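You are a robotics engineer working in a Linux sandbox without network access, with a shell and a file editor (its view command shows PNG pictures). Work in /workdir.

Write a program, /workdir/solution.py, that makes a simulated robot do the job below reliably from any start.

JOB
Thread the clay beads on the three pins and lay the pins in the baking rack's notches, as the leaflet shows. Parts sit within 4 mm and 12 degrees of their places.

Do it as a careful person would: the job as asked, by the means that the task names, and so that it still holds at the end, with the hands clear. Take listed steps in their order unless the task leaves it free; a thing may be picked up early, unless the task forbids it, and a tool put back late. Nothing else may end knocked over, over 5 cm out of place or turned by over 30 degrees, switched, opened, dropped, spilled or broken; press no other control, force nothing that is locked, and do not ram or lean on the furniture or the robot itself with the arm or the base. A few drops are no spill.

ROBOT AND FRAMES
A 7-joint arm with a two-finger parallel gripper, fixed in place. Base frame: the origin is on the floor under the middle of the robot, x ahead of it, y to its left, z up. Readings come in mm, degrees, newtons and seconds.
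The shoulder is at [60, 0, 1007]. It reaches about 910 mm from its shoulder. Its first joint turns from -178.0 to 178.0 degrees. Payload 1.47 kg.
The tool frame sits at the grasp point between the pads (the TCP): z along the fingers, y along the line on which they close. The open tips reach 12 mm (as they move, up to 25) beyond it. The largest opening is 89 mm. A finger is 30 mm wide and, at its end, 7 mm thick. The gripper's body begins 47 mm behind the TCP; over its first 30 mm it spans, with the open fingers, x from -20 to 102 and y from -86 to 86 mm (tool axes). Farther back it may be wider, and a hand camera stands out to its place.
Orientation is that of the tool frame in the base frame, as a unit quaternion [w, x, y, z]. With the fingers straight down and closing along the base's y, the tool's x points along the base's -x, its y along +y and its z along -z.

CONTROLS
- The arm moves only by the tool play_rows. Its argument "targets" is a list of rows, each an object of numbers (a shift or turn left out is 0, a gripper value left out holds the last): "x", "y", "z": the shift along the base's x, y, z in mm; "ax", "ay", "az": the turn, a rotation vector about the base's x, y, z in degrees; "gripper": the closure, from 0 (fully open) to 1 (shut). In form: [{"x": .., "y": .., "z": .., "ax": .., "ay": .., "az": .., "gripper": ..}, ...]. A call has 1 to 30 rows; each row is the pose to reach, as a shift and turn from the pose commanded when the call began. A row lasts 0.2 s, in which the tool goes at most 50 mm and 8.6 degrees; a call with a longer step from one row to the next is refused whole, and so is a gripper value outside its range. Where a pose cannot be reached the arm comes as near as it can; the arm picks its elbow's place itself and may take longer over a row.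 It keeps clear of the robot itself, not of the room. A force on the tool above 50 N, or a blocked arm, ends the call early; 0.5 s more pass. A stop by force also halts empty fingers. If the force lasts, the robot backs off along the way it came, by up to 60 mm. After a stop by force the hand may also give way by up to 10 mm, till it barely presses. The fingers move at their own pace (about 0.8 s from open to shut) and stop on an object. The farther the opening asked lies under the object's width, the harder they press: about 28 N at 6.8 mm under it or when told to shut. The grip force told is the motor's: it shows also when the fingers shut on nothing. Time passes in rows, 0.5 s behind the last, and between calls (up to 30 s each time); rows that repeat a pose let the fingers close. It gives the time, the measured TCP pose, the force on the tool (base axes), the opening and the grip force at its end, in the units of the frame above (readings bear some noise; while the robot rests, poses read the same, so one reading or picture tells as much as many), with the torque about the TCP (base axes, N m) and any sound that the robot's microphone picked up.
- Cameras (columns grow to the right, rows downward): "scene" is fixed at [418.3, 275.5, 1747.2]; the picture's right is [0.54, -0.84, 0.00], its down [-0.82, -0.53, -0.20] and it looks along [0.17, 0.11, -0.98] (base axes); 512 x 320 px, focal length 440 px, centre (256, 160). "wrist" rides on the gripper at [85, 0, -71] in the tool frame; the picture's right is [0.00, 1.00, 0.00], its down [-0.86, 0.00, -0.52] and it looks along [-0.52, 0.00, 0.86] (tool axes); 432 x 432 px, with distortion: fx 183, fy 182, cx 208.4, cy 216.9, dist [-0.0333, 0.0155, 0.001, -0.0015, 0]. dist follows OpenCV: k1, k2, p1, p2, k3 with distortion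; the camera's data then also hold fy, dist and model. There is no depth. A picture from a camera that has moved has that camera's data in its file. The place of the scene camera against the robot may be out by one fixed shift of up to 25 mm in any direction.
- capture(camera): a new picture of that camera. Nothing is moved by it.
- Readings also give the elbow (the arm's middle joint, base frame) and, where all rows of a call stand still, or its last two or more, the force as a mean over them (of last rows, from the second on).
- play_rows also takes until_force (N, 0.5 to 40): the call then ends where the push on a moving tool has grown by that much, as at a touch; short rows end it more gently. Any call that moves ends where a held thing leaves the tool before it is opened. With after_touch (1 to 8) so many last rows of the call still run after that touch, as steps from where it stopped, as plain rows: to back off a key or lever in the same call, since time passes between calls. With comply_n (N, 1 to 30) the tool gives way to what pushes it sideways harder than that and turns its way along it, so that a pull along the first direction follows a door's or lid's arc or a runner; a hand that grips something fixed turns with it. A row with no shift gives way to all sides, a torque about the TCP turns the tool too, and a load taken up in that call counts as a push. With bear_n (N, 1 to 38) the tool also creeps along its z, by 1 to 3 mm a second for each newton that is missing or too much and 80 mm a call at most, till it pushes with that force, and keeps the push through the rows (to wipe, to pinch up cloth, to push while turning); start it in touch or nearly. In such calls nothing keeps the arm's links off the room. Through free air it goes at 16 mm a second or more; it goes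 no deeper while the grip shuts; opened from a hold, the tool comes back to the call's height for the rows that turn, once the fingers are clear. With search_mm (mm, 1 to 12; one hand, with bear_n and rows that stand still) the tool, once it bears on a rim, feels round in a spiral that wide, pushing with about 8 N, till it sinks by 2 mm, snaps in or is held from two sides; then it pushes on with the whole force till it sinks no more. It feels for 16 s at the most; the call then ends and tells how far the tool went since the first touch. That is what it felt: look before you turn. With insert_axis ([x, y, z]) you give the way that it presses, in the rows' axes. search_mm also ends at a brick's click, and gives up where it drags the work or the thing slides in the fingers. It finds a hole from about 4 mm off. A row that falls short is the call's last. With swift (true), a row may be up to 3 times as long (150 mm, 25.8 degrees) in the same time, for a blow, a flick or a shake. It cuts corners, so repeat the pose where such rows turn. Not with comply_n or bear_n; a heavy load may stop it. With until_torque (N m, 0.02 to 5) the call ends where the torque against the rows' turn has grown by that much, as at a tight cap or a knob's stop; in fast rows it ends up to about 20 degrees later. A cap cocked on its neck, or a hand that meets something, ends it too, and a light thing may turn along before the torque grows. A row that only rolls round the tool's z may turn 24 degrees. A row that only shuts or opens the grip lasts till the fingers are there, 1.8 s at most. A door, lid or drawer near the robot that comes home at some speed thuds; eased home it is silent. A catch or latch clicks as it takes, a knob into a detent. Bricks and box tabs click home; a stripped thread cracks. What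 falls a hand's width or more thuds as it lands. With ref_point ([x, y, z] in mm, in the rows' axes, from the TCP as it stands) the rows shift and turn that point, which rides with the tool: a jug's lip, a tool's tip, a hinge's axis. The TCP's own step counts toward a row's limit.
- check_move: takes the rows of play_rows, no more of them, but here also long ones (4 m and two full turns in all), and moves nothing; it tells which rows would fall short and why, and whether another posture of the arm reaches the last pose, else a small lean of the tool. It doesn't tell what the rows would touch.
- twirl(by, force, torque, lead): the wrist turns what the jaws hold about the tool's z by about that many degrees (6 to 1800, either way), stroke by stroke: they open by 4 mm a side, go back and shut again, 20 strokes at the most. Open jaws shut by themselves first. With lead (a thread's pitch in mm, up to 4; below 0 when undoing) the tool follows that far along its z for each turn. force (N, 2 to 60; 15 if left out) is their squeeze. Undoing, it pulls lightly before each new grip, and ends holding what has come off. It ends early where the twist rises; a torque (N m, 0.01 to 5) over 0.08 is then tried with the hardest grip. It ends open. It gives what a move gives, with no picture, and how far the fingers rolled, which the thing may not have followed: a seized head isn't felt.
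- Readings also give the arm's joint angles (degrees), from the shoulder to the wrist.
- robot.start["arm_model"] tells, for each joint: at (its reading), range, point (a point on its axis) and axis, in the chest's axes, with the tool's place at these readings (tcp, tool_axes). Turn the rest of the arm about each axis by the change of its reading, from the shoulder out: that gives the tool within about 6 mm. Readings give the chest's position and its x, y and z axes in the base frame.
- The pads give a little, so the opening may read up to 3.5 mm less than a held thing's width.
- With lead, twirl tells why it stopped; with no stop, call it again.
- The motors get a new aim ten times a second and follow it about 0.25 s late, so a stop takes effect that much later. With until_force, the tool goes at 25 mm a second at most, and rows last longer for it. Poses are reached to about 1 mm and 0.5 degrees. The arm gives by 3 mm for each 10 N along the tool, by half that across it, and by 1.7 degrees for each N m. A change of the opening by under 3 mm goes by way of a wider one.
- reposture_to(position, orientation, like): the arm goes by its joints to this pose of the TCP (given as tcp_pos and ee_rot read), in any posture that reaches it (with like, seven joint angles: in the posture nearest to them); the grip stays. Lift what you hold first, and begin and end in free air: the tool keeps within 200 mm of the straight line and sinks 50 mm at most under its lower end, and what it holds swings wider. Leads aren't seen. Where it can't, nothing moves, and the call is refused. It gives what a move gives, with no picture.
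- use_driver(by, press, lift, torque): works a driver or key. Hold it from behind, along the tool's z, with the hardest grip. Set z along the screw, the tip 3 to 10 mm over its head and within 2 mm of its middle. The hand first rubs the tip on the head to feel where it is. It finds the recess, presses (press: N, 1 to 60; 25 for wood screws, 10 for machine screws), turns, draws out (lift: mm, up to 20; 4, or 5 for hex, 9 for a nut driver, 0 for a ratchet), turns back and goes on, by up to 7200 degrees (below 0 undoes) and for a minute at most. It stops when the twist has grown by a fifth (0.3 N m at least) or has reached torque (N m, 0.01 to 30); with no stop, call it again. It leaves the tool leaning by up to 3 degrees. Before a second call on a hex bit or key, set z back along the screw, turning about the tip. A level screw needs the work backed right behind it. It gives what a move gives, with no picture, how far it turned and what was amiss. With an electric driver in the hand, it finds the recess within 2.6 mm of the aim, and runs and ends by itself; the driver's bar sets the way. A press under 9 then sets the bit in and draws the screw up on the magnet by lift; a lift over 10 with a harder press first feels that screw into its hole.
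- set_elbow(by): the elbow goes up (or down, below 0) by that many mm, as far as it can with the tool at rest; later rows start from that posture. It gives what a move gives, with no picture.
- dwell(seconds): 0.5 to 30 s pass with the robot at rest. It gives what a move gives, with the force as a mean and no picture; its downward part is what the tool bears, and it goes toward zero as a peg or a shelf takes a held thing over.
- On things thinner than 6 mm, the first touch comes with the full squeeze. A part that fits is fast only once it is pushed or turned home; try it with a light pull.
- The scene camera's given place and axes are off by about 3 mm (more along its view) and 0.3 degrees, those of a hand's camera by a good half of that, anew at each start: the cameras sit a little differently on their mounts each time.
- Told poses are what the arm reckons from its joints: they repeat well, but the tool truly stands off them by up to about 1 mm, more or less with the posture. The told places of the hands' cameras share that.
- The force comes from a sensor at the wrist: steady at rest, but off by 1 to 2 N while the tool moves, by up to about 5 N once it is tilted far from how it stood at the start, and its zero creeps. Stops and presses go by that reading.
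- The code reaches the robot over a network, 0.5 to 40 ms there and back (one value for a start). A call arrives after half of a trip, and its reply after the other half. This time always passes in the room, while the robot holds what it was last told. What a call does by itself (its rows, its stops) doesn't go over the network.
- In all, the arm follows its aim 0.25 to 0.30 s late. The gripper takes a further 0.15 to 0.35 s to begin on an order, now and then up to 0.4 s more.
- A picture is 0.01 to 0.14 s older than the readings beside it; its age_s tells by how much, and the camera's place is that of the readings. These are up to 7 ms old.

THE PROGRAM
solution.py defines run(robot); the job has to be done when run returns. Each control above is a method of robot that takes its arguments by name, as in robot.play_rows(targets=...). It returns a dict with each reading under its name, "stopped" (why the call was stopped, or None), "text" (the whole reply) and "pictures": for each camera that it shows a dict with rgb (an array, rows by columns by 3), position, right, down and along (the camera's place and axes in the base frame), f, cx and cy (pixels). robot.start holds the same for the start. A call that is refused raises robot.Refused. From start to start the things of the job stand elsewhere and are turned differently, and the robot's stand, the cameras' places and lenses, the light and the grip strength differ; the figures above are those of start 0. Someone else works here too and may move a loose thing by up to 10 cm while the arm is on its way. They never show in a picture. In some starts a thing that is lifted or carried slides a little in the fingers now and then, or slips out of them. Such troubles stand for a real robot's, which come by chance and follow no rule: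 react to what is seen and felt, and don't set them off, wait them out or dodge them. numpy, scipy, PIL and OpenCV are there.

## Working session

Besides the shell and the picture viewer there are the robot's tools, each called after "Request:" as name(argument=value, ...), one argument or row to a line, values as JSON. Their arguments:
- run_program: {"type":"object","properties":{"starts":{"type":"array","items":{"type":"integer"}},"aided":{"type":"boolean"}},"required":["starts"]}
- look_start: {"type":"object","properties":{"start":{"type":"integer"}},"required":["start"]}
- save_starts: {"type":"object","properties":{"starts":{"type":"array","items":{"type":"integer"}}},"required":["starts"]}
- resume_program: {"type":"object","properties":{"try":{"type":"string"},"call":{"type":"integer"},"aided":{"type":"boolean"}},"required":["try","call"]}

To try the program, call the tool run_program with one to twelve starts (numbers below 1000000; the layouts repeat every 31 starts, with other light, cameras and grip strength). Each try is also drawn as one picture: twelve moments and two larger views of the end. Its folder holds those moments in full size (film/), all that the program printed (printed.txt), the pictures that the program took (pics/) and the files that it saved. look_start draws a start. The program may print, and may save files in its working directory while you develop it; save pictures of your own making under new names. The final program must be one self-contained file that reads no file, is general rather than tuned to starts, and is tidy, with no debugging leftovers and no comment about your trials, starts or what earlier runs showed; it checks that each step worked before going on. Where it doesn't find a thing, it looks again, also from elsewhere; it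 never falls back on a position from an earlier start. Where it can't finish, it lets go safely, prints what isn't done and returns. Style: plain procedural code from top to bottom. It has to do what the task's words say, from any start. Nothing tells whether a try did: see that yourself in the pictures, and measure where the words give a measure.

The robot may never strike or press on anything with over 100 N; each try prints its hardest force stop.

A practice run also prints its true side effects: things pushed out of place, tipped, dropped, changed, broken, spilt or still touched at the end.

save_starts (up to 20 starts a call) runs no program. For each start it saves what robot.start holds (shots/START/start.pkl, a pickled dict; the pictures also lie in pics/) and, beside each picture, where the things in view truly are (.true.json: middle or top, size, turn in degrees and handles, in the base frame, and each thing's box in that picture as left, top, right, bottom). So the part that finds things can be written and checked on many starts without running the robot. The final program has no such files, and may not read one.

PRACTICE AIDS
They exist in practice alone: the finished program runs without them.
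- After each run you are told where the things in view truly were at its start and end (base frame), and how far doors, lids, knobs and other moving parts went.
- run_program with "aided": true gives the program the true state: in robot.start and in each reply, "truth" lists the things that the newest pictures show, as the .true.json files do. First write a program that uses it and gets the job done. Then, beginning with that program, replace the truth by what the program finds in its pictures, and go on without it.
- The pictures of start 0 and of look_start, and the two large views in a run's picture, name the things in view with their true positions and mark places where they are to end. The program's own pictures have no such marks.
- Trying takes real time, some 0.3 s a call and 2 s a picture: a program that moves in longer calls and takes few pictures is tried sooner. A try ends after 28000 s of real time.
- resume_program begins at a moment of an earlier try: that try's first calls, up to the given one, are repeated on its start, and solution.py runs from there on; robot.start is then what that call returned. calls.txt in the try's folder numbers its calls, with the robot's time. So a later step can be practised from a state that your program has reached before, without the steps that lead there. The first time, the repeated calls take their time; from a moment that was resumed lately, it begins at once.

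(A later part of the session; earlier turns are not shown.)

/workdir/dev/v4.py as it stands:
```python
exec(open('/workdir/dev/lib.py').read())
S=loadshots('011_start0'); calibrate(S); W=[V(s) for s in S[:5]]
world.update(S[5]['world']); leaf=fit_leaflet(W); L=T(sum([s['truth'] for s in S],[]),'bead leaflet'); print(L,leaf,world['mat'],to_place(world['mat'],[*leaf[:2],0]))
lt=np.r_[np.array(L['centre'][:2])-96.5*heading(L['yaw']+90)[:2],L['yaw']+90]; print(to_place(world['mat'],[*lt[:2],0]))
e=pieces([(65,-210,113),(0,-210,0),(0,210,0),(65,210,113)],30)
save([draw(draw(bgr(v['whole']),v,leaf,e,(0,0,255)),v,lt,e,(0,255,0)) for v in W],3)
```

Request:
run_program(
  starts=[1,3,5,8,12,17],
  aided=true,
)

```text
start 1: the program ran to its end; ended at 449 s after 344 calls; force stops 0; side effects: none; picture: runs/052_start1/film.png
truly, at the start (base frame, mm): steel baking rack middle [619.0, -270.0, 763.0], turned -97.0 degrees; baking pin middle [617.0, -144.0, 818.0], turned -80.0 degrees; red clay bead middle [492.0, -302.0, 750.0], turned -164.0 degrees; white clay bead middle [677.0, -382.0, 750.0], turned 3.0 degrees; red clay bead middle [378.0, -309.0, 750.0], turned 95.0 degrees; baking pin middle [667.0, -135.0, 818.0], turned -80.0 degrees; blue clay bead middle [416.0, -548.0, 750.0], turned -122.0 degrees; yellow clay bead middle [520.0, -455.0, 750.0], turned -159.0 degrees; green clay bead middle [744.0, -336.0, 750.0], turned -97.0 degrees; baking pin middle [716.0, -126.0, 818.0], turned -80.0 degrees; orange clay bead middle [667.0, -508.0, 750.0], turned 27.0 degrees; purple clay bead middle [611.0, -403.0, 750.0], turned 48.0 degrees; white clay bead middle [500.0, -387.0, 750.0], turned 2.0 degrees
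truly, at the end (base frame, mm): steel baking rack middle [619.0, -270.0, 763.0], turned -97.0 degrees; baking pin middle [671.0, -265.0, 774.0], turned -7.0 degrees; red clay bead middle [492.0, -302.0, 750.0], turned -164.0 degrees; white clay bead middle [667.0, -301.0, 773.0], turned 173.0 degrees; red clay bead middle [378.0, -309.0, 750.0], turned 95.0 degrees; baking pin middle [703.0, -75.0, 765.0], turned -15.0 degrees; blue clay bead middle [711.0, -62.0, 760.0], turned -4.0 degrees; yellow clay bead middle [721.0, -45.0, 754.0], turned 141.0 degrees; green clay bead middle [731.0, -28.0, 751.0], turned 111.0 degrees; baking pin middle [716.0, -126.0, 818.0], turned -79.0 degrees; orange clay bead middle [672.0, -257.0, 773.0], turned -7.0 degrees; purple clay bead middle [669.0, -281.0, 773.0], turned 173.0 degrees; white clay bead middle [500.0, -387.0, 750.0], turned 2.0 degrees; drilled pin block middle [667.0, -135.0, 754.0], turned -79.0 degrees; medium red clay log middle [625.0, 58.0, 760.0], turned 40.0 degrees; dark green clay log middle [541.0, 109.0, 760.0], turned -110.0 degrees
The pin slipped out of the fingers.
The pin slipped out of the fingers.
Stopped: the hand finds no way to the fallen pin
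Done: the pin with orange, purple, white in its notches
Not done: the pin with blue, yellow, green in its notches
Not done: the pin with red, white, red in its notches

start 3: the program ran to its end; ended at 752 s after 554 calls; force stops 0; side effects: none; picture: runs/052_start3/film.png
truly, at the start (base frame, mm): steel baking rack middle [494.0, -244.0, 763.0], turned 88.0 degrees; baking pin middle [622.0, 1.0, 818.0], turned -111.0 degrees; red clay bead middle [650.0, -199.0, 750.0], turned -1.0 degrees; white clay bead middle [480.0, -115.0, 750.0], turned 158.0 degrees; red clay bead middle [523.0, -99.0, 750.0], turned -119.0 degrees; baking pin middle [669.0, -17.0, 818.0], turned -111.0 degrees; blue clay bead middle [561.0, -399.0, 750.0], turned -106.0 degrees; yellow clay bead middle [599.0, -476.0, 750.0], turned 18.0 degrees; green clay bead middle [623.0, -435.0, 750.0], turned 98.0 degrees; baking pin middle [716.0, -35.0, 818.0], turned -111.0 degrees; orange clay bead middle [702.0, -405.0, 750.0], turned 91.0 degrees; purple clay bead middle [651.0, -137.0, 750.0], turned 114.0 degrees; white clay bead middle [705.0, -176.0, 750.0], turned 134.0 degrees; dark green clay log middle [541.0, 209.0, 760.0], turned -110.0 degrees; medium red clay log middle [625.0, 158.0, 760.0], turned 40.0 degrees; small red clay log middle [512.0, 308.0, 760.0], turned -35.0 degrees
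truly, at the end (base frame, mm): steel baking rack middle [494.0, -244.0, 763.0], turned 88.0 degrees; baking pin middle [444.0, -253.0, 774.0], turned -2.0 degrees; red clay bead middle [545.0, -222.0, 773.0], turned -2.0 degrees; white clay bead middle [544.0, -243.0, 773.0], turned 178.0 degrees; red clay bead middle [543.0, -267.0, 773.0], turned -2.0 degrees; baking pin middle [494.0, -257.0, 774.0], turned 178.0 degrees; blue clay bead middle [494.0, -266.0, 773.0], turned 178.0 degrees; yellow clay bead middle [495.0, -241.0, 773.0], turned 178.0 degrees; green clay bead middle [495.0, -221.0, 773.0], turned -2.0 degrees; baking pin middle [544.0, -258.0, 774.0], turned -2.0 degrees; orange clay bead middle [444.0, -262.0, 773.0], turned 178.0 degrees; purple clay bead middle [445.0, -239.0, 773.0], turned 178.0 degrees; white clay bead middle [445.0, -219.0, 773.0], turned 178.0 degrees; drilled pin block middle [669.0, -17.0, 754.0], turned -111.0 degrees; bead leaflet middle [876.0, -185.0, 873.0], turned -90.0 degrees; medium red clay log middle [625.0, 158.0, 760.0], turned 40.0 degrees
The pin slipped out of the fingers.
The pin slipped out of the fingers.
The pin slipped out of the fingers.
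Done: the pin with orange, purple, white in its notches
Done: the pin with blue, yellow, green in its notches
Done: the pin with red, white, red in its notches

start 5: the program ran to its end; ended at 554 s after 421 calls; force stops 0; side effects: none; picture: runs/052_start5/film.png
truly, at the start (base frame, mm): steel baking rack middle [606.0, -107.0, 763.0], turned 72.0 degrees; baking pin middle [605.0, 48.0, 818.0], turned -103.0 degrees; red clay bead middle [770.0, -226.0, 750.0], turned -129.0 degrees; white clay bead middle [642.0, -365.0, 750.0], turned 3.0 degrees; red clay bead middle [783.0, -112.0, 750.0], turned -130.0 degrees; baking pin middle [653.0, 37.0, 818.0], turned -103.0 degrees; blue clay bead middle [618.0, -325.0, 750.0], turned -136.0 degrees; yellow clay bead middle [437.0, -168.0, 750.0], turned -92.0 degrees; green clay bead middle [739.0, -159.0, 750.0], turned 164.0 degrees; baking pin middle [702.0, 25.0, 818.0], turned -103.0 degrees; orange clay bead middle [686.0, -225.0, 750.0], turned 58.0 degrees; purple clay bead middle [561.0, -212.0, 750.0], turned 47.0 degrees; white clay bead middle [679.0, -314.0, 750.0], turned 0.0 degrees; drilled pin block middle [653.0, 37.0, 754.0], turned -103.0 degrees
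truly, at the end (base frame, mm): steel baking rack middle [606.0, -107.0, 763.0], turned 72.0 degrees; baking pin middle [556.0, -102.0, 774.0], turned -18.0 degrees; red clay bead middle [770.0, -226.0, 750.0], turned -129.0 degrees; white clay bead middle [567.0, -68.0, 773.0], turned -19.0 degrees; red clay bead middle [783.0, -112.0, 750.0], turned -130.0 degrees; baking pin middle [663.0, 21.0, 825.0], turned -96.0 degrees; blue clay bead middle [662.0, 23.0, 816.0], turned -141.0 degrees; yellow clay bead middle [665.0, 18.0, 836.0], turned -105.0 degrees; green clay bead middle [668.0, 13.0, 855.0], turned 134.0 degrees; baking pin middle [702.0, 25.0, 818.0], turned -103.0 degrees; orange clay bead middle [553.0, -110.0, 773.0], turned -18.0 degrees; purple clay bead middle [560.0, -87.0, 773.0], turned -19.0 degrees; white clay bead middle [679.0, -314.0, 750.0], turned 0.0 degrees; drilled pin block middle [653.0, 36.0, 754.0], turned -103.0 degrees
The pin slipped out of the fingers.
The pin slipped out of the fingers.
Stopped: the pin is not to be seen, or the fingers get no hold of it
Done: the pin with orange, purple, white in its notches
Not done: the pin with blue, yellow, green in its notches
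Not done: the pin with red, white, red in its notches

start 8: the program ran to its end; ended at 443 s after 298 calls; force stops 0; side effects: none; picture: runs/052_start8/film.png
truly, at the start (base frame, mm): steel baking rack middle [685.0, -131.0, 763.0], turned -77.0 degrees; baking pin middle [615.0, 2.0, 818.0], turned -64.0 degrees; red clay bead middle [629.0, -279.0, 750.0], turned -46.0 degrees; white clay bead middle [611.0, -340.0, 750.0], turned 152.0 degrees; red clay bead middle [805.0, -341.0, 750.0], turned 101.0 degrees; baking pin middle [660.0, 24.0, 818.0], turned -64.0 degrees; blue clay bead middle [698.0, -438.0, 750.0], turned 19.0 degrees; yellow clay bead middle [679.0, -290.0, 750.0], turned -84.0 degrees; green clay bead middle [600.0, -226.0, 750.0], turned -174.0 degrees; baking pin middle [705.0, 45.0, 818.0], turned -64.0 degrees; orange clay bead middle [730.0, -230.0, 750.0], turned 22.0 degrees; purple clay bead middle [493.0, -261.0, 750.0], turned -67.0 degrees; white clay bead middle [490.0, -178.0, 750.0], turned 132.0 degrees; dark green clay log middle [591.0, 259.0, 760.0], turned -110.0 degrees; drilled pin block middle [660.0, 24.0, 754.0], turned -64.0 degrees; medium red clay log middle [675.0, 208.0, 760.0], turned 40.0 degrees
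truly, at the end (base frame, mm): steel baking rack middle [685.0, -131.0, 763.0], turned -77.0 degrees; baking pin middle [470.0, -162.0, 749.0], turned 65.0 degrees; red clay bead middle [629.0, -279.0, 750.0], turned -46.0 degrees; red clay bead middle [805.0, -341.0, 750.0], turned 101.0 degrees; baking pin middle [660.0, 24.0, 818.0], turned -64.0 degrees; blue clay bead middle [698.0, -438.0, 750.0], turned 19.0 degrees; yellow clay bead middle [679.0, -290.0, 750.0], turned -84.0 degrees; green clay bead middle [600.0, -226.0, 750.0], turned -174.0 degrees; baking pin middle [705.0, 45.0, 818.0], turned -64.0 degrees; orange clay bead middle [462.0, -159.0, 750.0], turned 77.0 degrees; purple clay bead middle [481.0, -167.0, 750.0], turned 55.0 degrees; white clay bead middle [492.0, -187.0, 750.0], turned 136.0 degrees; drilled pin block middle [660.0, 24.0, 754.0], turned -64.0 degrees; bead leaflet middle [907.0, -86.0, 873.0], turned -91.0 degrees
The pin slipped out of the fingers.
The pin slipped out of the fingers.
The pin has lost a bead in its fall.
Stopped: the pin does not go back into the block
Not done: the pin with orange, purple, white in its notches
Not done: the pin with blue, yellow, green in its notches
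Not done: the pin with red, white, red in its notches

start 12: the program ran to its end; ended at 297 s after 237 calls; force stops 0; side effects: none; picture: runs/052_start12/film.png
truly, at the start (base frame, mm): steel baking rack middle [494.0, -123.0, 763.0], turned 165.0 degrees; baking pin middle [667.0, -104.0, 818.0], turned -89.0 degrees; red clay bead middle [611.0, -201.0, 750.0], turned -106.0 degrees; white clay bead middle [631.0, -271.0, 750.0], turned 180.0 degrees; red clay bead middle [735.0, -362.0, 750.0], turned -89.0 degrees; baking pin middle [717.0, -103.0, 818.0], turned -89.0 degrees; blue clay bead middle [527.0, -414.0, 750.0], turned 102.0 degrees; yellow clay bead middle [774.0, -213.0, 750.0], turned 175.0 degrees; green clay bead middle [618.0, -405.0, 750.0], turned -123.0 degrees; baking pin middle [767.0, -102.0, 818.0], turned -89.0 degrees; orange clay bead middle [475.0, -470.0, 750.0], turned 0.0 degrees; purple clay bead middle [438.0, -298.0, 750.0], turned 113.0 degrees; white clay bead middle [538.0, -536.0, 750.0], turned 174.0 degrees; dark green clay log middle [591.0, 159.0, 760.0], turned -110.0 degrees; small red clay log middle [563.0, 258.0, 760.0], turned -35.0 degrees; medium red clay log middle [675.0, 108.0, 760.0], turned 40.0 degrees
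truly, at the end (base frame, mm): steel baking rack middle [494.0, -123.0, 763.0], turned 165.0 degrees; baking pin middle [698.0, -102.0, 824.0], turned -81.0 degrees; red clay bead middle [611.0, -201.0, 750.0], turned -106.0 degrees; white clay bead middle [631.0, -271.0, 750.0], turned 180.0 degrees; red clay bead middle [735.0, -362.0, 750.0], turned -89.0 degrees; baking pin middle [722.0, -104.0, 818.0], turned -88.0 degrees; blue clay bead middle [527.0, -414.0, 750.0], turned 102.0 degrees; yellow clay bead middle [774.0, -213.0, 750.0], turned 175.0 degrees; green clay bead middle [618.0, -405.0, 750.0], turned -123.0 degrees; baking pin middle [767.0, -102.0, 818.0], turned -89.0 degrees; orange clay bead middle [694.0, -103.0, 816.0], turned 59.0 degrees; purple clay bead middle [704.0, -101.0, 834.0], turned 147.0 degrees; white clay bead middle [712.0, -100.0, 852.0], turned -133.0 degrees; drilled pin block middle [717.0, -103.0, 754.0], turned -89.0 degrees; medium red clay log middle [675.0, 108.0, 760.0], turned 40.0 degrees
The pin slipped out of the fingers.
Stopped: the pin is not to be seen, or the fingers get no hold of it
Not done: the pin with orange, purple, white in its notches
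Not done: the pin with blue, yellow, green in its notches
Not done: the pin with red, white, red in its notches

start 17: the program ran to its end; ended at 805 s after 603 calls; force stops 0; side effects: none; picture: runs/052_start17/film.png
truly, at the start (base frame, mm): steel baking rack middle [623.0, -230.0, 763.0], turned -97.0 degrees; baking pin middle [626.0, -15.0, 818.0], turned -71.0 degrees; red clay bead middle [410.0, -349.0, 750.0], turned 58.0 degrees; white clay bead middle [563.0, -407.0, 750.0], turned 52.0 degrees; red clay bead middle [446.0, -145.0, 750.0], turned -158.0 degrees; baking pin middle [673.0, 2.0, 818.0], turned -71.0 degrees; blue clay bead middle [628.0, -122.0, 750.0], turned -165.0 degrees; yellow clay bead middle [500.0, -170.0, 750.0], turned -144.0 degrees; green clay bead middle [670.0, -370.0, 750.0], turned -124.0 degrees; baking pin middle [721.0, 18.0, 818.0], turned -71.0 degrees; orange clay bead middle [528.0, -109.0, 750.0], turned 17.0 degrees; purple clay bead middle [611.0, -356.0, 750.0], turned -7.0 degrees; white clay bead middle [641.0, -433.0, 750.0], turned 35.0 degrees; drilled pin block middle [673.0, 2.0, 754.0], turned -71.0 degrees; medium red clay log middle [625.0, 158.0, 760.0], turned 40.0 degrees; dark green clay log middle [541.0, 209.0, 760.0], turned -110.0 degrees
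truly, at the end (base frame, mm): steel baking rack middle [623.0, -229.0, 763.0], turned -97.0 degrees; baking pin middle [674.0, -223.0, 774.0], turned 174.0 degrees; red clay bead middle [767.0, -120.0, 750.0], turned -47.0 degrees; white clay bead middle [670.0, -259.0, 773.0], turned -7.0 degrees; red clay bead middle [515.0, -81.0, 750.0], turned -91.0 degrees; baking pin middle [624.0, -218.0, 774.0], turned -6.0 degrees; blue clay bead middle [625.0, -209.0, 773.0], turned -6.0 degrees; yellow clay bead middle [623.0, -232.0, 773.0], turned -6.0 degrees; green clay bead middle [620.0, -252.0, 773.0], turned -6.0 degrees; baking pin middle [521.0, -82.0, 749.0], turned -94.0 degrees; orange clay bead middle [675.0, -214.0, 773.0], turned 174.0 degrees; purple clay bead middle [672.0, -239.0, 773.0], turned 173.0 degrees; white clay bead middle [535.0, -84.0, 750.0], turned 82.0 degrees; drilled pin block middle [674.0, 2.0, 754.0], turned -70.0 degrees; bead leaflet middle [873.0, -208.0, 873.0], turned -90.0 degrees; medium red clay log middle [625.0, 158.0, 760.0], turned 40.0 degrees
The pin slipped out of the fingers.
The pin slipped out of the fingers.
The pin slipped out of the fingers.
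Stopped: the pin does not go down into its notches
Done: the pin with orange, purple, white in its notches
Done: the pin with blue, yellow, green in its notches
Not done: the pin with red, white, red in its notches
```

```bash
cd /workdir; for s in 1 3 5 8 12 17; do echo "== $s"; grep -E "STAGED|FIT|fallen|HANDLE|LAY|peck|JUDGE|TRUE|top bead|NO REACH|MISSED|SLIPPED|stop |laid|PUT" runs/052_start$s/log.txt | cut -c1-170; done
```

```text
== 1
140 top bead [array([ -1.27254644,   2.99313706, -29.54639168])]
154 STAGED fall 47.99 [5.1, 0.0, 0.0]
156 SLIPPED pin time_s: 156.0 | tcp_pos: [611.8, -142.3, 967.1] | ee_rot: [0.079, 0.786, -0.101, 0.604] | contact_force: [-1.2, -0.1, 2.2] | wrist_torque: [0.1, 0.24, 0.0
174 top bead []
178 shot 22 sight_fallen_pin<sight_fallen_pin
180 shot 23 sight_fallen_pin<sight_fallen_pin
183 shot 24 sight_fallen_pin<sight_fallen_pin
183 fallen 3 [522.3, -131.2, 757.8, 164.8, -13.8, 1.2] 3.31
190 shot 25 sight_fallen_pin<sight_fallen_pin
192 shot 26 sight_fallen_pin<sight_fallen_pin
192 fallen 2 [522.2, -131.3, 758.3, 164.5, -12.8, 1.5] 3.76
192 TRUE beads at [1, 21, 41]
192 FIT [0.5, -0.7, 1.2] -0.15 -0.75
206 HANDLE [90.0, 80.0, 100.0, 70.0, 110.0, 60.0] 90.00 [0.3, 0.5, 2.4, 0.1, 0.1, 0.1]
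227 LAY 1.09 0.00 0.00
239 laid 50.00 -0.65 0.89 [-22.5, -2.4, 17.6, 6.7] [-22.3, -2.1, 17.9, 7.0] true [-0.3] [-22.3, -2.2, 18.0]
246 laid 50.00 -0.67 0.90 [-22.6, -2.6, 17.5, 6.5] [-22.3, -2.0, 17.9, 7.3] true [-0.3] [-22.3, -2.2, 18.0]
265 laid 50.00 1.58 0.91 [-20.6, -0.4, 19.8, 6.4] [-20.5, -0.1, 19.9, 7.4] true [1.8] [-20.2, -0.1, 20.1]
283 laid 50.00 2.29 0.85 [-19.7, 4.4, 24.6, 6.3] [-19.5, 4.6, 24.9, 7.3] true [1.7] [-19.4, 4.8, 24.9]
387 top bead [array([  0.8332628 ,  -0.60624508, -34.38307793])]
400 STAGED fall 32.80 [-3.2, -3.9, 0.0]
402 SLIPPED pin time_s: 402.2 | tcp_pos: [652.7, -137.5, 966.8] | ee_rot: [0.066, 0.789, -0.088, 0.604] | contact_force: [-0.8, -0.4, 2.7] | wrist_torque: [0.12, 0.31, 0.
419 top bead []
423 shot 56 sight_fallen_pin<sight_fallen_pin
426 shot 57 sight_fallen_pin<sight_fallen_pin
428 shot 58 sight_fallen_pin<sight_fallen_pin
428 fallen 3 [711.2, -61.5, 764.0, 60.5, -13.5, 0.8] 3.16
436 shot 59 sight_fallen_pin<sight_fallen_pin
440 shot 60 sight_fallen_pin<sight_fallen_pin
440 fallen 2 [712.1, -60.8, 760.3, 60.0, -15.2, 3.5] 3.45
440 TRUE beads at [3, 24, 43]
440 FIT [1.0, -1.4, -0.1] 0.78 -0.25
444 NO REACH 0
449 JUDGE BAD 290.91
== 3
146 top bead [array([ -1.9534514 ,   2.7065244 , -26.39605785])]
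161 STAGED fall 49.87 [2.5, -4.4, 0.0]
163 SLIPPED pin time_s: 163.2 | tcp_pos: [614.2, -4.8, 966.8] | ee_rot: [-0.001, 0.793, 0.001, 0.61] | contact_force: [-2.4, -0.4, 1.7] | wrist_torque: [0.0, 0.15, 0.04] 
178 top bead [array([  2.37999229,  -5.5377608 , -16.90962495]), array([  9.85213379,  -7.59051682, -41.77827013])]
204 LAY 0.94 0.00 0.00
216 laid 50.00 0.92 0.88 [-20.9, -0.7, 19.5, 8.0] [-21.1, -1.0, 19.1, 8.4] true [1.3] [-20.7, -0.7, 19.3]
233 laid 50.00 1.94 0.88 [-19.9, 4.1, 24.4, 7.8] [-20.1, 3.9, 23.9, 8.5] true [2.3] [-19.7, 3.3, 23.3]
350 top bead [array([  0.27800482,  -1.14527911, -33.90402314])]
363 STAGED fall 48.86 [3.8, -4.2, 0.0]
366 SLIPPED pin time_s: 365.8 | tcp_pos: [661.7, -21.2, 967.2] | ee_rot: [0.01, 0.793, -0.011, 0.609] | contact_force: [-2.3, -0.4, 1.6] | wrist_torque: [0.01, 0.14, 0.06
383 top bead []
387 shot 46 sight_fallen_pin<sight_fallen_pin
390 shot 47 sight_fallen_pin<sight_fallen_pin
393 shot 48 sight_fallen_pin<sight_fallen_pin
393 fallen 3 [580.7, 41.7, 764.4, 138.2, -16.8, -9.8] 3.24
400 shot 49 sight_fallen_pin<sight_fallen_pin
404 shot 50 sight_fallen_pin<sight_fallen_pin
404 fallen 2 [579.2, 41.9, 761.7, 138.5, -17.5, -7.0] 3.75
404 TRUE beads at [-9, 11, 31]
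404 FIT [0.4, 0.5, 0.0] -0.31 0.50
416 HANDLE [90.0, 80.0, 100.0, 70.0, 110.0, 60.0] 90.00 [-0.0, 0.1, 0.1, -0.0, -0.0, 0.0]
439 LAY 1.09 0.00 0.00
451 laid 0.00 -0.96 0.92 [-22.7, -2.5, 17.7, 8.3] [-23.1, -3.0, 17.1, 8.9] true [-1.0] [-23.0, -3.0, 17.0]
458 laid 0.00 -1.15 0.89 [-22.8, -2.6, 17.6, 8.5] [-23.0, -2.9, 17.2, 8.7] true [-1.0] [-23.0, -3.0, 17.0]
476 laid 0.00 2.15 0.88 [-19.6, 0.5, 20.6, 8.3] [-20.1, 0.0, 20.1, 8.9] true [2.0] [-20.0, 0.0, 20.0]
498 laid 0.00 3.71 0.88 [-18.0, 5.5, 25.7, 8.4] [-18.6, 4.9, 25.0, 9.0] true [4.0] [-18.0, 5.0, 25.0]
514 laid 0.00 0.56 0.90 [-21.1, 2.4, 22.6, 8.5] [-21.6, 1.8, 21.9, 9.0] true [0.0] [-22.0, 2.0, 22.0]
532 laid 0.00 0.27 0.93 [-21.4, 2.9, 23.1, 8.3] [-21.6, 2.6, 22.8, 8.8] true [0.0] [-22.0, 3.0, 23.0]
644 top bead [array([  0.33485711,  -0.34532387, -32.24047986])]
657 STAGED fall 31.88 [5.6, 0.6, 0.0]
660 SLIPPED pin time_s: 660.0 | tcp_pos: [710.2, -33.6, 966.4] | ee_rot: [0.018, 0.794, -0.023, 0.608] | contact_force: [-2.0, -0.1, 1.7] | wrist_torque: [0.01, 0.16, 0.0
678 top bead [array([  1.55626252,   3.88877912, -17.90506791])]
701 LAY 0.94 0.00 0.00
714 laid -50.00 0.20 0.91 [-21.5, -1.4, 18.8, 8.3] [-22.1, -2.1, 18.2, 8.3] true [-0.2] [-22.2, -2.3, 18.8]
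735 laid -50.00 0.94 0.91 [-20.7, 3.5, 23.9, 8.2] [-21.3, 3.0, 23.2, 8.7] true [0.8] [-21.3, 2.7, 23.8]
741 laid 50.00 1.91 0.92 [-19.9, 4.0, 24.2, 7.9] [-20.1, 3.8, 24.0, 8.6] true [2.3] [-19.7, 3.3, 23.3]
749 laid 0.00 0.33 0.89 [-21.4, 2.9, 23.1, 8.4] [-21.7, 2.5, 22.6, 8.8] true [0.0] [-22.0, 3.0, 23.0]
752 JUDGE OK 2.60
== 5
150 top bead [array([ -1.60041741,   1.35081423, -29.92986012])]
164 STAGED fall 52.19 [-1.3, -3.3, 0.0]
166 SLIPPED pin time_s: 166.1 | tcp_pos: [593.0, 41.9, 966.4] | ee_rot: [-0.026, 0.794, 0.033, 0.606] | contact_force: [0.0, -0.1, -1.3] | wrist_torque: [0.07, -0.21, 0.0
180 top bead []
184 shot 22 sight_fallen_pin<sight_fallen_pin
186 shot 23 sight_fallen_pin<sight_fallen_pin
189 shot 24 sight_fallen_pin<sight_fallen_pin
189 fallen 3 [629.9, 124.8, 762.6, 72.0, -14.2, -0.5] 2.89
196 shot 25 sight_fallen_pin<sight_fallen_pin
200 shot 26 sight_fallen_pin<sight_fallen_pin
200 fallen 2 [628.7, 123.9, 761.7, 72.2, -15.0, 0.2] 3.13
200 TRUE beads at [1, 22, 41]
200 FIT [0.0, -0.9, 1.1] -0.01 0.00
212 HANDLE [90.0, 80.0, 100.0, 70.0, 110.0, 60.0] 80.00 [0.2, -0.1, 3.7, 0.1, -0.3, 0.0]
229 LAY 1.16 0.00 0.00
241 laid 50.00 -0.66 0.91 [-22.4, -2.3, 18.0, 7.3] [-22.9, -2.6, 17.3, 7.5] true [0.1] [-22.4, -2.2, 17.8]
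248 laid 50.00 -0.65 0.91 [-22.5, -2.3, 17.9, 7.4] [-22.8, -2.6, 17.4, 7.6] true [0.1] [-22.4, -2.2, 17.8]
268 laid 50.00 0.53 0.88 [-21.0, -0.9, 19.4, 7.6] [-21.1, -1.0, 19.0, 7.8] true [1.4] [-20.5, -0.3, 20.0]
286 laid 50.00 1.60 0.94 [-20.1, 4.3, 24.5, 7.4] [-20.5, 3.9, 24.0, 7.9] true [2.3] [-19.2, 4.8, 25.0]
406 top bead [array([  0.38640061,   0.60873884, -34.0816387 ])]
419 STAGED fall 46.09 [3.5, -0.4, 0.0]
421 SLIPPED pin time_s: 421.4 | tcp_pos: [646.1, 32.6, 966.8] | ee_rot: [-0.018, 0.793, 0.022, 0.609] | contact_force: [-0.4, -0.9, -2.5] | wrist_torque: [0.1, -0.39, 0.1
438 top bead []
442 shot 56 sight_fallen_pin<sight_fallen_pin
444 shot 57 sight_fallen_pin<sight_fallen_pin
446 shot 58 sight_fallen_pin<sight_fallen_pin
446 fallen 3 None 0.00
446 FIT none False False
462 top bead []
466 shot 63 sight_fallen_pin<sight_fallen_pin
469 shot 64 sight_fallen_pin<sight_fallen_pin
473 shot 65 sight_fallen_pin<sight_fallen_pin
473 fallen 3 None 0.00
473 FIT none False False
488 top bead []
492 shot 70 sight_fallen_pin<sight_fallen_pin
494 shot 71 sight_fallen_pin<sight_fallen_pin
497 shot 72 sight_fallen_pin<sight_fallen_pin
497 fallen 3 None 0.00
497 FIT none False False
514 top bead []
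518 shot 77 sight_fallen_pin<sight_fallen_pin
521 shot 78 sight_fallen_pin<sight_fallen_pin
524 shot 79 sight_fallen_pin<sight_fallen_pin
524 fallen 3 None 0.00
524 FIT none False False
539 top bead []
543 shot 84 sight_fallen_pin<sight_fallen_pin
545 shot 85 sight_fallen_pin<sight_fallen_pin
548 shot 86 sight_fallen_pin<sight_fallen_pin
548 fallen 3 None 0.00
548 FIT none False False
554 JUDGE BAD 166.62
== 8
155 top bead [array([ -0.31046752,   0.77373494, -31.21151015])]
170 STAGED fall 34.38 [3.4, 2.1, 0.0]
173 SLIPPED pin time_s: 172.6 | tcp_pos: [607.5, 2.7, 967.1] | ee_rot: [-0.001, 0.792, 0.0, 0.61] | contact_force: [0.2, -0.4, 0.8] | wrist_torque: [0.02, 0.12, 0.04] | w
194 top bead []
198 shot 22 sight_fallen_pin<sight_fallen_pin
200 shot 23 sight_fallen_pin<sight_fallen_pin
202 shot 24 sight_fallen_pin<sight_fallen_pin
202 fallen 3 [543.2, -36.4, 761.8, 208.5, -13.5, -9.2] 3.29
208 shot 25 sight_fallen_pin<sight_fallen_pin
210 shot 26 sight_fallen_pin<sight_fallen_pin
210 fallen 2 [542.5, -36.9, 760.4, 208.2, -14.5, -7.5] 3.69
210 TRUE beads at [-7, 13, 32]
210 FIT [0.1, 0.4, 1.2] -0.05 -0.50
222 HANDLE [90.0, 80.0, 100.0, 70.0, 110.0, 60.0] 90.00 [0.0, 0.1, 0.1, 0.0, 0.0, -0.0]
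225 SLIPPED pin time_s: 225.4 | tcp_pos: [585.9, -14.0, 843.0] | ee_rot: [-0.082, -0.243, 0.966, -0.023] | contact_force: [-0.1, 0.3, 0.0] | wrist_torque: [-0.05, -0.03, 
246 top bead []
251 shot 31 sight_fallen_pin<sight_fallen_pin
254 shot 32 sight_fallen_pin<sight_fallen_pin
257 shot 33 sight_fallen_pin<sight_fallen_pin
257 fallen 3 [531.5, -46.0, 760.0, 211.0, -13.0, 10.8] 3.30
262 shot 34 sight_fallen_pin<sight_fallen_pin
265 shot 35 sight_fallen_pin<sight_fallen_pin
265 fallen 2 [530.9, -46.6, 759.2, 210.8, -13.0, 11.5] 3.63
265 TRUE beads at [13, 32]
265 FIT [0.7, -0.6, 1.7] 0.68 0.00
278 HANDLE [90.0, 80.0, 100.0, 70.0, 110.0, 60.0] 90.00 [0.0, 0.0, -0.1, 0.0, -0.1, 0.0]
303 LAY 1.12 0.00 0.00
315 laid 50.00 -0.07 0.92 [-21.9, -1.5, 19.0, 3.6] [-22.6, -2.2, 20.6, 4.0] true [0.9] [-21.3, -1.9]
322 laid 50.00 -0.12 0.89 [-21.8, -1.6, 8.7] [-22.5, -2.2, 7.8] true [0.9] [-21.3, -1.9]
360 peck [0.0, 0.0, 0.0] 
364 stop 19.81 [0.5, -0.3, 1.4]
365 peck [-1.5, -0.0, 0.0] 
369 stop 18.71 [-0.2, -0.3, 0.4]
371 peck [-0.8, 1.3, 0.0] 
374 stop 19.91 [0.1, -0.2, 1.2]
376 peck [-0.7, -1.3, 0.0] 
379 stop 19.91 [0.4, 0.0, 1.3]
381 peck [0.7, 1.3, 0.0] 
384 stop 19.81 [0.4, -0.2, 1.5]
386 peck [0.8, -1.3, 0.0] 
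389 stop 19.81 [0.7, -0.2, 0.8]
391 peck [1.5, 0.0, 0.0] 
394 stop 20.21 [0.3, 0.0, 1.1]
396 peck [-3.0, -0.0, 0.0] 
399 stop 19.91 [0.3, 0.1, 1.0]
400 peck [-1.5, 2.6, 0.0] 
404 stop 20.01 [0.3, -0.6, 1.3]
406 peck [-1.5, -2.6, 0.0] 
409 stop 20.01 [0.3, 0.4, 1.3]
411 peck [1.5, 2.6, 0.0] 
414 stop 20.11 [0.3, 0.1, 1.6]
415 peck [1.5, -2.6, 0.0] 
419 stop 20.11 [0.5, -0.5, 0.7]
420 peck [3.0, 0.0, 0.0] 
424 stop 20.01 [0.0, 0.0, 1.4]
430 PUT DOWN
443 JUDGE BAD 327.27
== 12
142 top bead [array([ -0.23072976,   0.22971353, -33.85678761])]
155 STAGED fall 42.57 [-3.8, -0.9, 0.0]
158 SLIPPED pin time_s: 157.9 | tcp_pos: [652.3, -102.3, 967.5] | ee_rot: [0.052, 0.791, -0.067, 0.607] | contact_force: [0.4, 0.3, -0.2] | wrist_torque: [0.0, -0.04, -0.
173 top bead []
177 shot 22 sight_fallen_pin<sight_fallen_pin
179 shot 23 sight_fallen_pin<sight_fallen_pin
182 shot 24 sight_fallen_pin<sight_fallen_pin
182 fallen 3 None 0.00
182 TRUE beads at [-22, -1, 18]
182 FIT none False True
198 top bead []
202 shot 29 sight_fallen_pin<sight_fallen_pin
204 shot 30 sight_fallen_pin<sight_fallen_pin
207 shot 31 sight_fallen_pin<sight_fallen_pin
207 fallen 3 None 0.00
207 TRUE beads at [-22, -1, 18]
207 FIT none False True
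223 top bead []
227 shot 36 sight_fallen_pin<sight_fallen_pin
230 shot 37 sight_fallen_pin<sight_fallen_pin
232 shot 38 sight_fallen_pin<sight_fallen_pin
232 fallen 3 None 0.00
232 TRUE beads at [-22, -1, 18]
232 FIT none False True
248 top bead []
252 shot 43 sight_fallen_pin<sight_fallen_pin
254 shot 44 sight_fallen_pin<sight_fallen_pin
257 shot 45 sight_fallen_pin<sight_fallen_pin
257 fallen 3 None 0.00
257 TRUE beads at [-22, -1, 18]
257 FIT none False True
272 top bead []
276 shot 50 sight_fallen_pin<sight_fallen_pin
279 shot 51 sight_fallen_pin<sight_fallen_pin
281 shot 52 sight_fallen_pin<sight_fallen_pin
281 fallen 3 [694.0, -98.1, 789.2, 179.5, -24.2, -19.2] 1.85
286 shot 53 sight_fallen_pin<sight_fallen_pin
292 shot 54 sight_fallen_pin<sight_fallen_pin
292 fallen 2 None 0.00
292 TRUE beads at [-22, -1, 18]
292 FIT none False True
297 JUDGE BAD 324.77
== 17
143 top bead [array([ -0.61576461,   0.44413045, -29.31587397])]
155 STAGED hole 40.00 [-0.0, 0.0, 0.0]
158 SLIPPED pin time_s: 157.9 | tcp_pos: [615.4, -13.4, 967.1] | ee_rot: [0.01, 0.794, -0.01, 0.608] | contact_force: [0.8, -0.2, 0.1] | wrist_torque: [0.01, 0.05, 0.02] 
177 top bead [array([ -1.05291602,  -0.23506754, -32.8095737 ])]
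201 LAY 0.94 0.00 0.00
215 laid 50.00 0.90 0.92 [-20.9, -0.6, 19.6, 8.9] [-21.9, -1.6, 18.5, 9.1] true [0.8] [-21.2, -2.1, 18.1]
233 laid 50.00 3.05 0.93 [-18.7, 4.6, 25.0, 9.0] [-19.7, 3.5, 23.9, 9.5] true [2.8] [-19.1, 4.0, 24.0]
252 laid 50.00 0.60 0.93 [-21.1, 2.1, 22.5, 9.0] [-21.9, 1.4, 21.6, 9.2] true [-0.0] [-22.1, 1.1, 21.2]
271 laid 50.00 1.13 0.95 [-20.5, 4.6, 25.0, 8.8] [-21.9, 3.3, 23.4, 9.2] true [0.8] [-21.2, 4.0, 23.1]
378 top bead [array([  0.98064015,  -1.45244984, -33.89487056])]
391 STAGED fall 50.64 [2.9, -2.9, 0.0]
394 SLIPPED pin time_s: 393.7 | tcp_pos: [664.4, -0.3, 966.8] | ee_rot: [0.0, 0.793, 0.001, 0.609] | contact_force: [0.9, -1.2, 0.3] | wrist_torque: [0.05, 0.09, 0.16] | 
409 top bead []
413 shot 52 sight_fallen_pin<sight_fallen_pin
415 shot 53 sight_fallen_pin<sight_fallen_pin
418 shot 54 sight_fallen_pin<sight_fallen_pin
418 fallen 3 [603.0, 55.6, 761.8, 141.8, -14.5, 6.0] 3.48
424 shot 55 sight_fallen_pin<sight_fallen_pin
428 shot 56 sight_fallen_pin<sight_fallen_pin
428 fallen 2 [601.7, 56.2, 760.2, 141.8, -15.2, 8.5] 3.80
428 TRUE beads at [7, 26, 46]
428 FIT [0.3, -0.0, 1.0] -0.38 -0.25
442 HANDLE [90.0, 80.0, 100.0, 70.0, 110.0, 60.0] 90.00 [0.1, -0.1, 0.0, -0.1, 0.1, -0.0]
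463 LAY 1.40 0.00 0.00
479 laid 0.00 0.36 0.95 [-21.3, -1.1, 19.4, 9.1] [-22.2, -2.0, 18.4, 9.1] true [-0.0] [-22.1, -2.0, 18.2]
485 laid 0.00 0.46 0.94 [-21.0, -0.8, 19.6, 9.2] [-22.5, -2.2, 18.3, 9.1] true [-0.0] [-22.1, -2.0, 18.2]
503 laid 0.00 1.41 0.93 [-20.3, 3.8, 24.4, 9.0] [-21.1, 2.9, 23.3, 9.1] true [2.0] [-20.1, 3.1, 23.2]
616 top bead [array([  0.690651  ,  -0.63830945, -33.35744259])]
630 STAGED fall 35.98 [-1.5, 3.3, 0.0]
633 SLIPPED pin time_s: 632.9 | tcp_pos: [707.7, 22.9, 966.6] | ee_rot: [-0.008, 0.793, 0.011, 0.609] | contact_force: [0.7, -0.9, -0.2] | wrist_torque: [0.03, -0.01, 0.1
650 top bead []
654 shot 83 sight_fallen_pin<sight_fallen_pin
656 shot 84 sight_fallen_pin<sight_fallen_pin
658 shot 85 sight_fallen_pin<sight_fallen_pin
658 fallen 3 [750.4, -65.3, 768.2, 288.2, -8.8, 9.8] 3.12
666 shot 86 sight_fallen_pin<sight_fallen_pin
669 shot 87 sight_fallen_pin<sight_fallen_pin
669 fallen 2 [750.6, -65.6, 760.5, 288.8, -13.8, -3.0] 3.13
669 TRUE beads at [14, 35]
669 FIT [15.1, -0.0, -3.2] 1.10 1.25
680 HANDLE [90.0, 80.0, 100.0, 70.0, 110.0, 60.0] 90.00 [-0.0, 0.2, 0.0, 0.0, 0.0, -0.0]
698 LAY 14.50 0.00 0.00
714 LAY 12.30 0.00 0.00
732 LAY 11.70 0.00 0.00
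748 LAY 11.60 0.00 0.00
765 LAY 11.20 0.00 0.00
783 LAY 10.70 0.00 0.00
794 PUT DOWN
805 JUDGE BAD 87.31
```

```bash
cd /workdir && cp keep/v4.py solution.py; awk '$1>=315 && $1<=366' runs/052_start8/log.txt | cut -c1-200; ls runs/052_start8/film | head -20; cat dev/lib.py; cat dev/f3.py
```

```text
315 shot 39 sight_rack<measure_pin
315 still rack [-0.1, 0.1, 0.0] 0.38 err [-0.1, -1.4, -0.2]
315 rack [685.1, -132.4, -77.2] err [0.1, -1.4, -0.2]
315 laid 50.00 -0.07 0.92 [-21.9, -1.5, 19.0, 3.6] [-22.6, -2.2, 20.6, 4.0] true [0.9] [-21.3, -1.9]
315 leg [-8.0, 26.0, 0.0, 107.0, 7.0, 37.0, -29.0]
316 settle [-0.3, 1.5, 0.2, -0.1, 0.2, -0.3]
318 at [651.9, -76.0, 838.4, 15.0, 11.0, 0.0] [-0.1, -0.1, 0.3, 0.2, 0.1, 0.1] [-9.0, 26.0, 1.0, 107.0, 7.0, 37.0, -29.0] [-0.3, -0.3, 0.4] 29.60 
318 reached [651.9, -76.0, 838.4, 15.0, 11.0, 0.0] 25.31
319 shot 40 sight_rack<measure_pin
319 still rack [-0.1, -0.1, -0.1] 0.38 err [0.1, -1.4, -0.2]
319 leg [-18.0, 34.0, -0.0, 94.0, 7.0, 42.0, -28.0]
321 at [676.5, -181.9, 838.4, 5.7, 11.0, 0.0] [0.3, 1.4, -0.3, -0.1, -0.1, -0.1] [-17.0, 34.0, -0.0, 94.0, 6.0, 42.0, -28.0] [-0.3, -0.3, 0.1] 29.60 
321 reached [676.5, -181.9, 838.4, 5.7, 11.0, 0.0] 25.07
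322 shot 41 sight_rack<measure_pin
322 still rack [-0.3, 0.0, 0.0] 0.39 err [0.1, -1.4, -0.2]
322 rack [684.9, -132.4, -77.2] err [-0.1, -1.4, -0.2]
322 laid 50.00 -0.12 0.89 [-21.8, -1.6, 8.7] [-22.5, -2.2, 7.8] true [0.9] [-21.3, -1.9]
322 leg [-18.0, 26.0, -0.0, 83.0, 5.0, 61.0, -26.0]
324 at [676.6, -181.5, 980.0, 5.7, 11.0, -0.0] [0.0, 0.1, -0.3, -0.0, 0.1, -0.1] [-17.0, 26.0, -1.0, 83.0, 5.0, 61.0, -26.0] [0.1, -0.3, 0.3] 29.60 
324 leg [20.0, 5.0, 0.0, 127.0, -65.0, 43.0, 108.0]
328 at [589.0, 87.9, 931.3, -39.9, 45.0, 0.0] [-0.2, 0.3, -0.4, 0.1, -0.2, -0.2] [20.0, 5.0, -0.0, 127.0, -64.0, 43.0, 108.0] [-0.5, -0.6, 0.5] 29.60 
328 reached [611.2, 5.8, 906.3, -39.9, 45.0, 0.0] 17.13
329 shot 42 sight_pin<stand_pin
329 still block [0.3, -0.5, -0.3] 0.27 err [1.5, -0.8, 0.0]
331 at [526.5, 13.0, 931.3, -39.9, 45.0, 0.0] [0.3, 0.7, 0.8, 0.1, -0.1, 0.2] [16.0, -10.0, -4.0, 143.0, -71.0, 36.0, 108.0] [-0.5, 0.1, 0.3] 29.60 
332 shot 43 sight_pin<stand_pin
332 still block [-0.1, 0.2, 0.2] 0.35 err [1.5, -0.8, 0.0]
332 wire [1.6, 0.4, 0.0] 0.00 err [-43.4, -22.9, 0.0] tilt 0
332 leg [-9.0, 19.0, 0.0, 103.0, 6.0, 48.0, -27.0]
336 at [651.7, -76.0, 920.0, 15.0, 11.0, 0.0] [0.8, -0.2, 0.2, -0.2, -0.1, 0.2] [-10.0, 20.0, 1.0, 102.0, 5.0, 48.0, -27.0] [-0.3, -0.1, 0.3] 29.60 
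336 leg [-9.0, 26.0, 0.0, 107.0, 7.0, 37.0, -29.0]
337 at [651.7, -76.0, 838.4, 15.0, 11.0, 0.0] [-0.0, 0.0, -0.3, -0.1, -0.1, 0.1] [-10.0, 26.0, 2.0, 107.0, 6.0, 37.0, -28.0] [-0.5, -0.4, -0.3] 29.60 
337 reached [651.7, -76.0, 838.4, 15.0, 11.0, 0.0] 22.48
338 shot 44 sight_rack<stand_pin
338 still rack [0.4, 0.0, -0.1] 0.38 err [-0.1, -1.4, -0.2]
338 leg [-18.0, 34.0, 0.0, 94.0, 6.0, 42.0, -28.0]
339 at [676.3, -181.9, 838.4, 5.7, 11.0, 0.0] [-0.2, -0.9, 0.0, 0.2, -0.1, -0.1] [-16.0, 34.0, -2.0, 94.0, 8.0, 42.0, -29.0] [-0.7, -0.5, 0.1] 29.60 
339 reached [676.3, -181.9, 838.4, 5.7, 11.0, 0.0] 25.07
340 shot 45 sight_rack<stand_pin
340 still rack [-0.2, 0.0, 0.1] 0.38 err [-0.1, -1.4, -0.2]
340 rack [685.0, -132.4, -77.2] err [0.0, -1.4, -0.2]
342 grip 20.00 19.60 0.10 [-0.4, 0.1, 0.4]
342 leg [-21.0, 55.0, -0.0, 59.0, 23.0, 64.0, 44.0]
344 at [744.6, -183.4, 831.1, -77.2, -15.0, 15.0] [0.5, 0.4, -0.7, 0.0, 0.0, -0.1] [-20.0, 55.0, -2.0, 59.0, 25.0, 64.0, 44.0] [0.1, -0.4, 0.0] 19.60 
344 reached [744.1, -181.5, 786.1, -77.2, -15.0, 15.0] 28.64
347 at [744.6, -183.4, 786.1, -77.2, -15.0, 15.0] [0.3, -0.1, 0.6, 0.1, -0.1, -0.0] [-20.0, 59.0, -1.0, 60.0, 26.0, 60.0, 42.0] [-0.2, -0.1, 0.0] 19.60 
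348 grip 0.00 4.00 24.70 [-0.7, -0.2, 0.2]
349 at [744.6, -183.4, 831.1, -77.2, -15.0, 15.0] [0.2, 0.1, 0.4, 0.0, 0.0, 0.0] [-20.0, 55.0, -2.0, 59.0, 25.0, 64.0, 44.0] [-0.3, 0.1, -0.5] 4.00 
349 leg [-15.0, 9.0, -0.0, 103.0, 0.0, 68.0, -0.0]
351 at [562.3, -134.5, 985.0, -15.0, 0.0, 0.0] [0.1, 0.0, 0.8, 0.1, 0.1, -0.2] [-14.0, 9.0, -1.0, 103.0, -0.0, 68.0, 0.0] [0.0, 0.0, -0.2] 4.00 
351 reached [562.3, -134.5, 985.0, -15.0, 0.0, 0.0] 146.24
351 leg [-14.0, 4.0, -1.0, 124.0, -0.0, 21.0, -0.0]
353 at [620.5, -149.5, 967.0, -14.9, 30.1, -0.1] [0.6, 0.2, 0.9, -0.0, -0.0, -0.1] [-14.0, 4.0, -1.0, 124.0, -0.0, 22.0, 0.0] [0.0, -0.1, -0.4] 4.00 
353 leg [-15.0, -3.0, -0.0, 156.0, 0.0, -48.0, -0.0]
355 at [562.3, -134.5, 1040.0, -15.0, 75.0, 0.0] [0.0, 0.7, 0.0, 0.2, 0.0, -0.1] [-14.0, -3.0, -1.0, 156.0, -0.0, -48.0, 0.0] [0.2, -0.1, 0.2] 4.00 
355 leg [-15.0, 10.0, -0.0, 156.0, -0.0, -60.0, 0.0]
356 at [562.3, -134.5, 985.0, -15.0, 75.0, 0.0] [0.1, 0.3, 0.1, 0.2, 0.0, -0.1] [-14.0, 10.0, -1.0, 156.0, -0.0, -60.0, 0.0] [0.0, -0.1, 0.6] 4.00 
356 reached [562.3, -134.5, 985.0, -15.0, 75.0, 0.0] 63.59
356 leg [0.0, 16.0, 0.0, 151.0, 0.0, -62.0, 0.0]
358 at [604.0, 1.1, 966.9, 0.1, 75.0, 0.0] [-0.3, -1.2, -0.2, -0.1, -0.1, 0.0] [-0.0, 16.0, 0.0, 151.0, -0.0, -62.0, -0.0] [0.0, -0.4, 0.1] 4.00 
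358 reached [604.0, 1.1, 891.9, 0.1, 75.0, 0.0] 30.41
360 at [604.0, 1.1, 917.9, 0.1, 75.0, 0.0] [0.5, -0.1, 0.5, -0.0, -0.1, -0.1] [-0.0, 27.0, 0.0, 148.0, 0.0, -70.0, -0.0] [-0.2, -0.2, 0.2] 4.00 
360 peck [0.0, 0.0, 0.0] 
364 SHORT [604.0, 1.1, 900.9, 0.1, 75.0, 0.0] [-0.1, -0.1, 10.8, -0.0, 0.0, -0.1] [-0.0, 29.0, 0.0, 148.0, 0.0, -71.0, -0.0] [0.5, -0.3, 1.4] 4.00 stopped in row 13: the force on the tool changed by a
364 stop 19.81 [0.5, -0.3, 1.4]
364 at [603.9, 1.0, 915.7, 0.1, 75.0, -0.1] [0.1, 0.0, -0.1, 0.0, -0.2, 0.0] [-0.0, 28.0, 0.0, 148.0, 0.0, -70.0, -0.0] [-0.1, 0.0, 0.3] 4.00 
365 at [602.5, 1.1, 917.9, 0.1, 75.0, 0.0] [0.3, 0.4, -0.2, -0.0, -0.1, -0.1] [-0.0, 27.0, 0.0, 148.0, 0.0, -70.0, -0.0] [0.1, 0.1, 0.1] 4.00 
365 peck [-1.5, -0.0, 0.0] 
00_0s.png
01_28s.png
02_52s.png
03_73s.png
04_97s.png
05_124s.png
06_158s.png
07_201s.png
08_256s.png
09_303s.png
10_374s.png
11_443s.png
import sys,pickle,glob,json,numpy as np,cv2
sys.path.insert(0,'/workdir/dev')
from montage import montage
src=''.join(open(f).read() for f in sorted(glob.glob('/workdir/src/[a-y]_*.py')))
exec(compile(src,'/workdir/src/all','exec'))
def log(*a): pass
def start_of(s): return pickle.load(open(f'/workdir/shots/{s}/start.pkl','rb'))
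def truth_of(s):
    out={}
    for c in ('scene','wrist'):
        t=json.load(open(f'/workdir/shots/{s}/pics/000_{c}.true.json'))
        t=t if isinstance(t,list) else t.get('things',t.get('truth'))
        for x in t: out[(x['name'],tuple(x['centre']))]=x
    return list(out.values())
def loadshots(run):
    S=pickle.load(open(glob.glob('/workdir/runs/%s/shots.pkl'%run)[0],'rb'))
    for s in S: s['rgb']=cv2.imdecode(s['png'],1)
    return S
def bgr(rgb,gain=1.3): return np.ascontiguousarray(np.clip(np.nan_to_num(rgb)*gain,0,255).astype(np.uint8)[:,:,::-1])
def text(im,t,at=(3,12)): cv2.putText(im,str(t),at,0,0.45,(0,255,255),1); return im
def save(ims,cols,name='a.png'): cv2.imwrite('/workdir/view/'+name,montage(ims,cols))
np.set_printoptions(suppress=True,precision=1,linewidth=200)
arm['camera shift']=np.zeros(3)
def V(s): return hand_view(s,s['width'])
def T(tr,name,near=None):
    c=[t for t in tr if name in t['name']]
    if near is not None: c.sort(key=lambda t:np.linalg.norm(np.array(t['centre'])-near))
    return c[0] if c else None
def runs(*pats): return [d.split('/')[-1] for p in pats for d in sorted(glob.glob('/workdir/runs/'+p+'*')) if glob.glob(d+'/shots.pkl')]
def calibrate(S):
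    arm['camera shift']=np.zeros(3); arm['camera shift']=camera_shift([V(s) for s in S if s['width']>87][:6]); return arm['camera shift']
def draw(im,view,place,edges,col,sc=1,off=(0,0)):
    for a,b in (project(view,from_place(place,edges))-off+0.5)*sc-0.5:
        if np.abs([a,b]).max()<3000: cv2.line(im,tuple((a*16).astype(int).tolist()),tuple((b*16).astype(int).tolist()),col,1,cv2.LINE_AA,4)
    return im
def place(t): return np.array([*t['centre'][:2],t['yaw']])
def diff(p,t,sym=360): return None if p is None else np.r_[p[:2]-t[:2],(p[2]-t[2]+sym/2)%sym-sym/2]
from lib import *
src2=open('/workdir/dev/x_fall.py').read(); exec(src2[src2.index('def true_pin'):src2.index('def true_fallen')])
def cases(*pats):
    out=[]
    for r in runs(*pats):
        S=loadshots(r); k=0
        while k<len(S):
            if S[k]['label'].startswith('fall'):
                g=[S[k]]; k+=1
                while k<len(S) and (S[k]['label'].startswith('close') or (S[k]['label'].startswith('fall') and not g[-1]['label'].startswith('close'))): g.append(S[k]); k+=1
                f=[x for x in (true_pin(s,s['world']) for s in g) if x]
                out.append(dict(run=r,shots=g,true=f[-1] if f else None,hole=float(g[0]['label'].split()[1]),colours=g[0]['label'].split()[2].split(',')))
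            else: k+=1
    return out
def enter(c):
    world.clear(); world.update(c['shots'][0]['world']); arm['camera shift']=c['shots'][0]['shift']
    return [V(s) for s in c['shots'] if s['label'].startswith('fall')],[V(s) for s in c['shots'] if s['label'].startswith('close')]
if __name__=='__main__':
    C=cases('049_'); pickle.dump(C,open('/workdir/dev/fall.pkl','wb')); ims=[]
    for i,c in enumerate(C):
        far,near=enter(c)
        if c['true'] is None: continue
        h,d,_=c['true']; v=near[0] if near else far[0]
        m=project(v,h+50*d).astype(int); im=cv2.copyMakeBorder(bgr(v['whole']),100,100,100,100,0)[m[1]+10:m[1]+190,m[0]+10:m[0]+190]
        ims.append(text(cv2.resize(im,None,fx=1.5,fy=1.5,interpolation=cv2.INTER_CUBIC),'%d %s'%(i,c['run'][9:])))
    save(ims,6)
```

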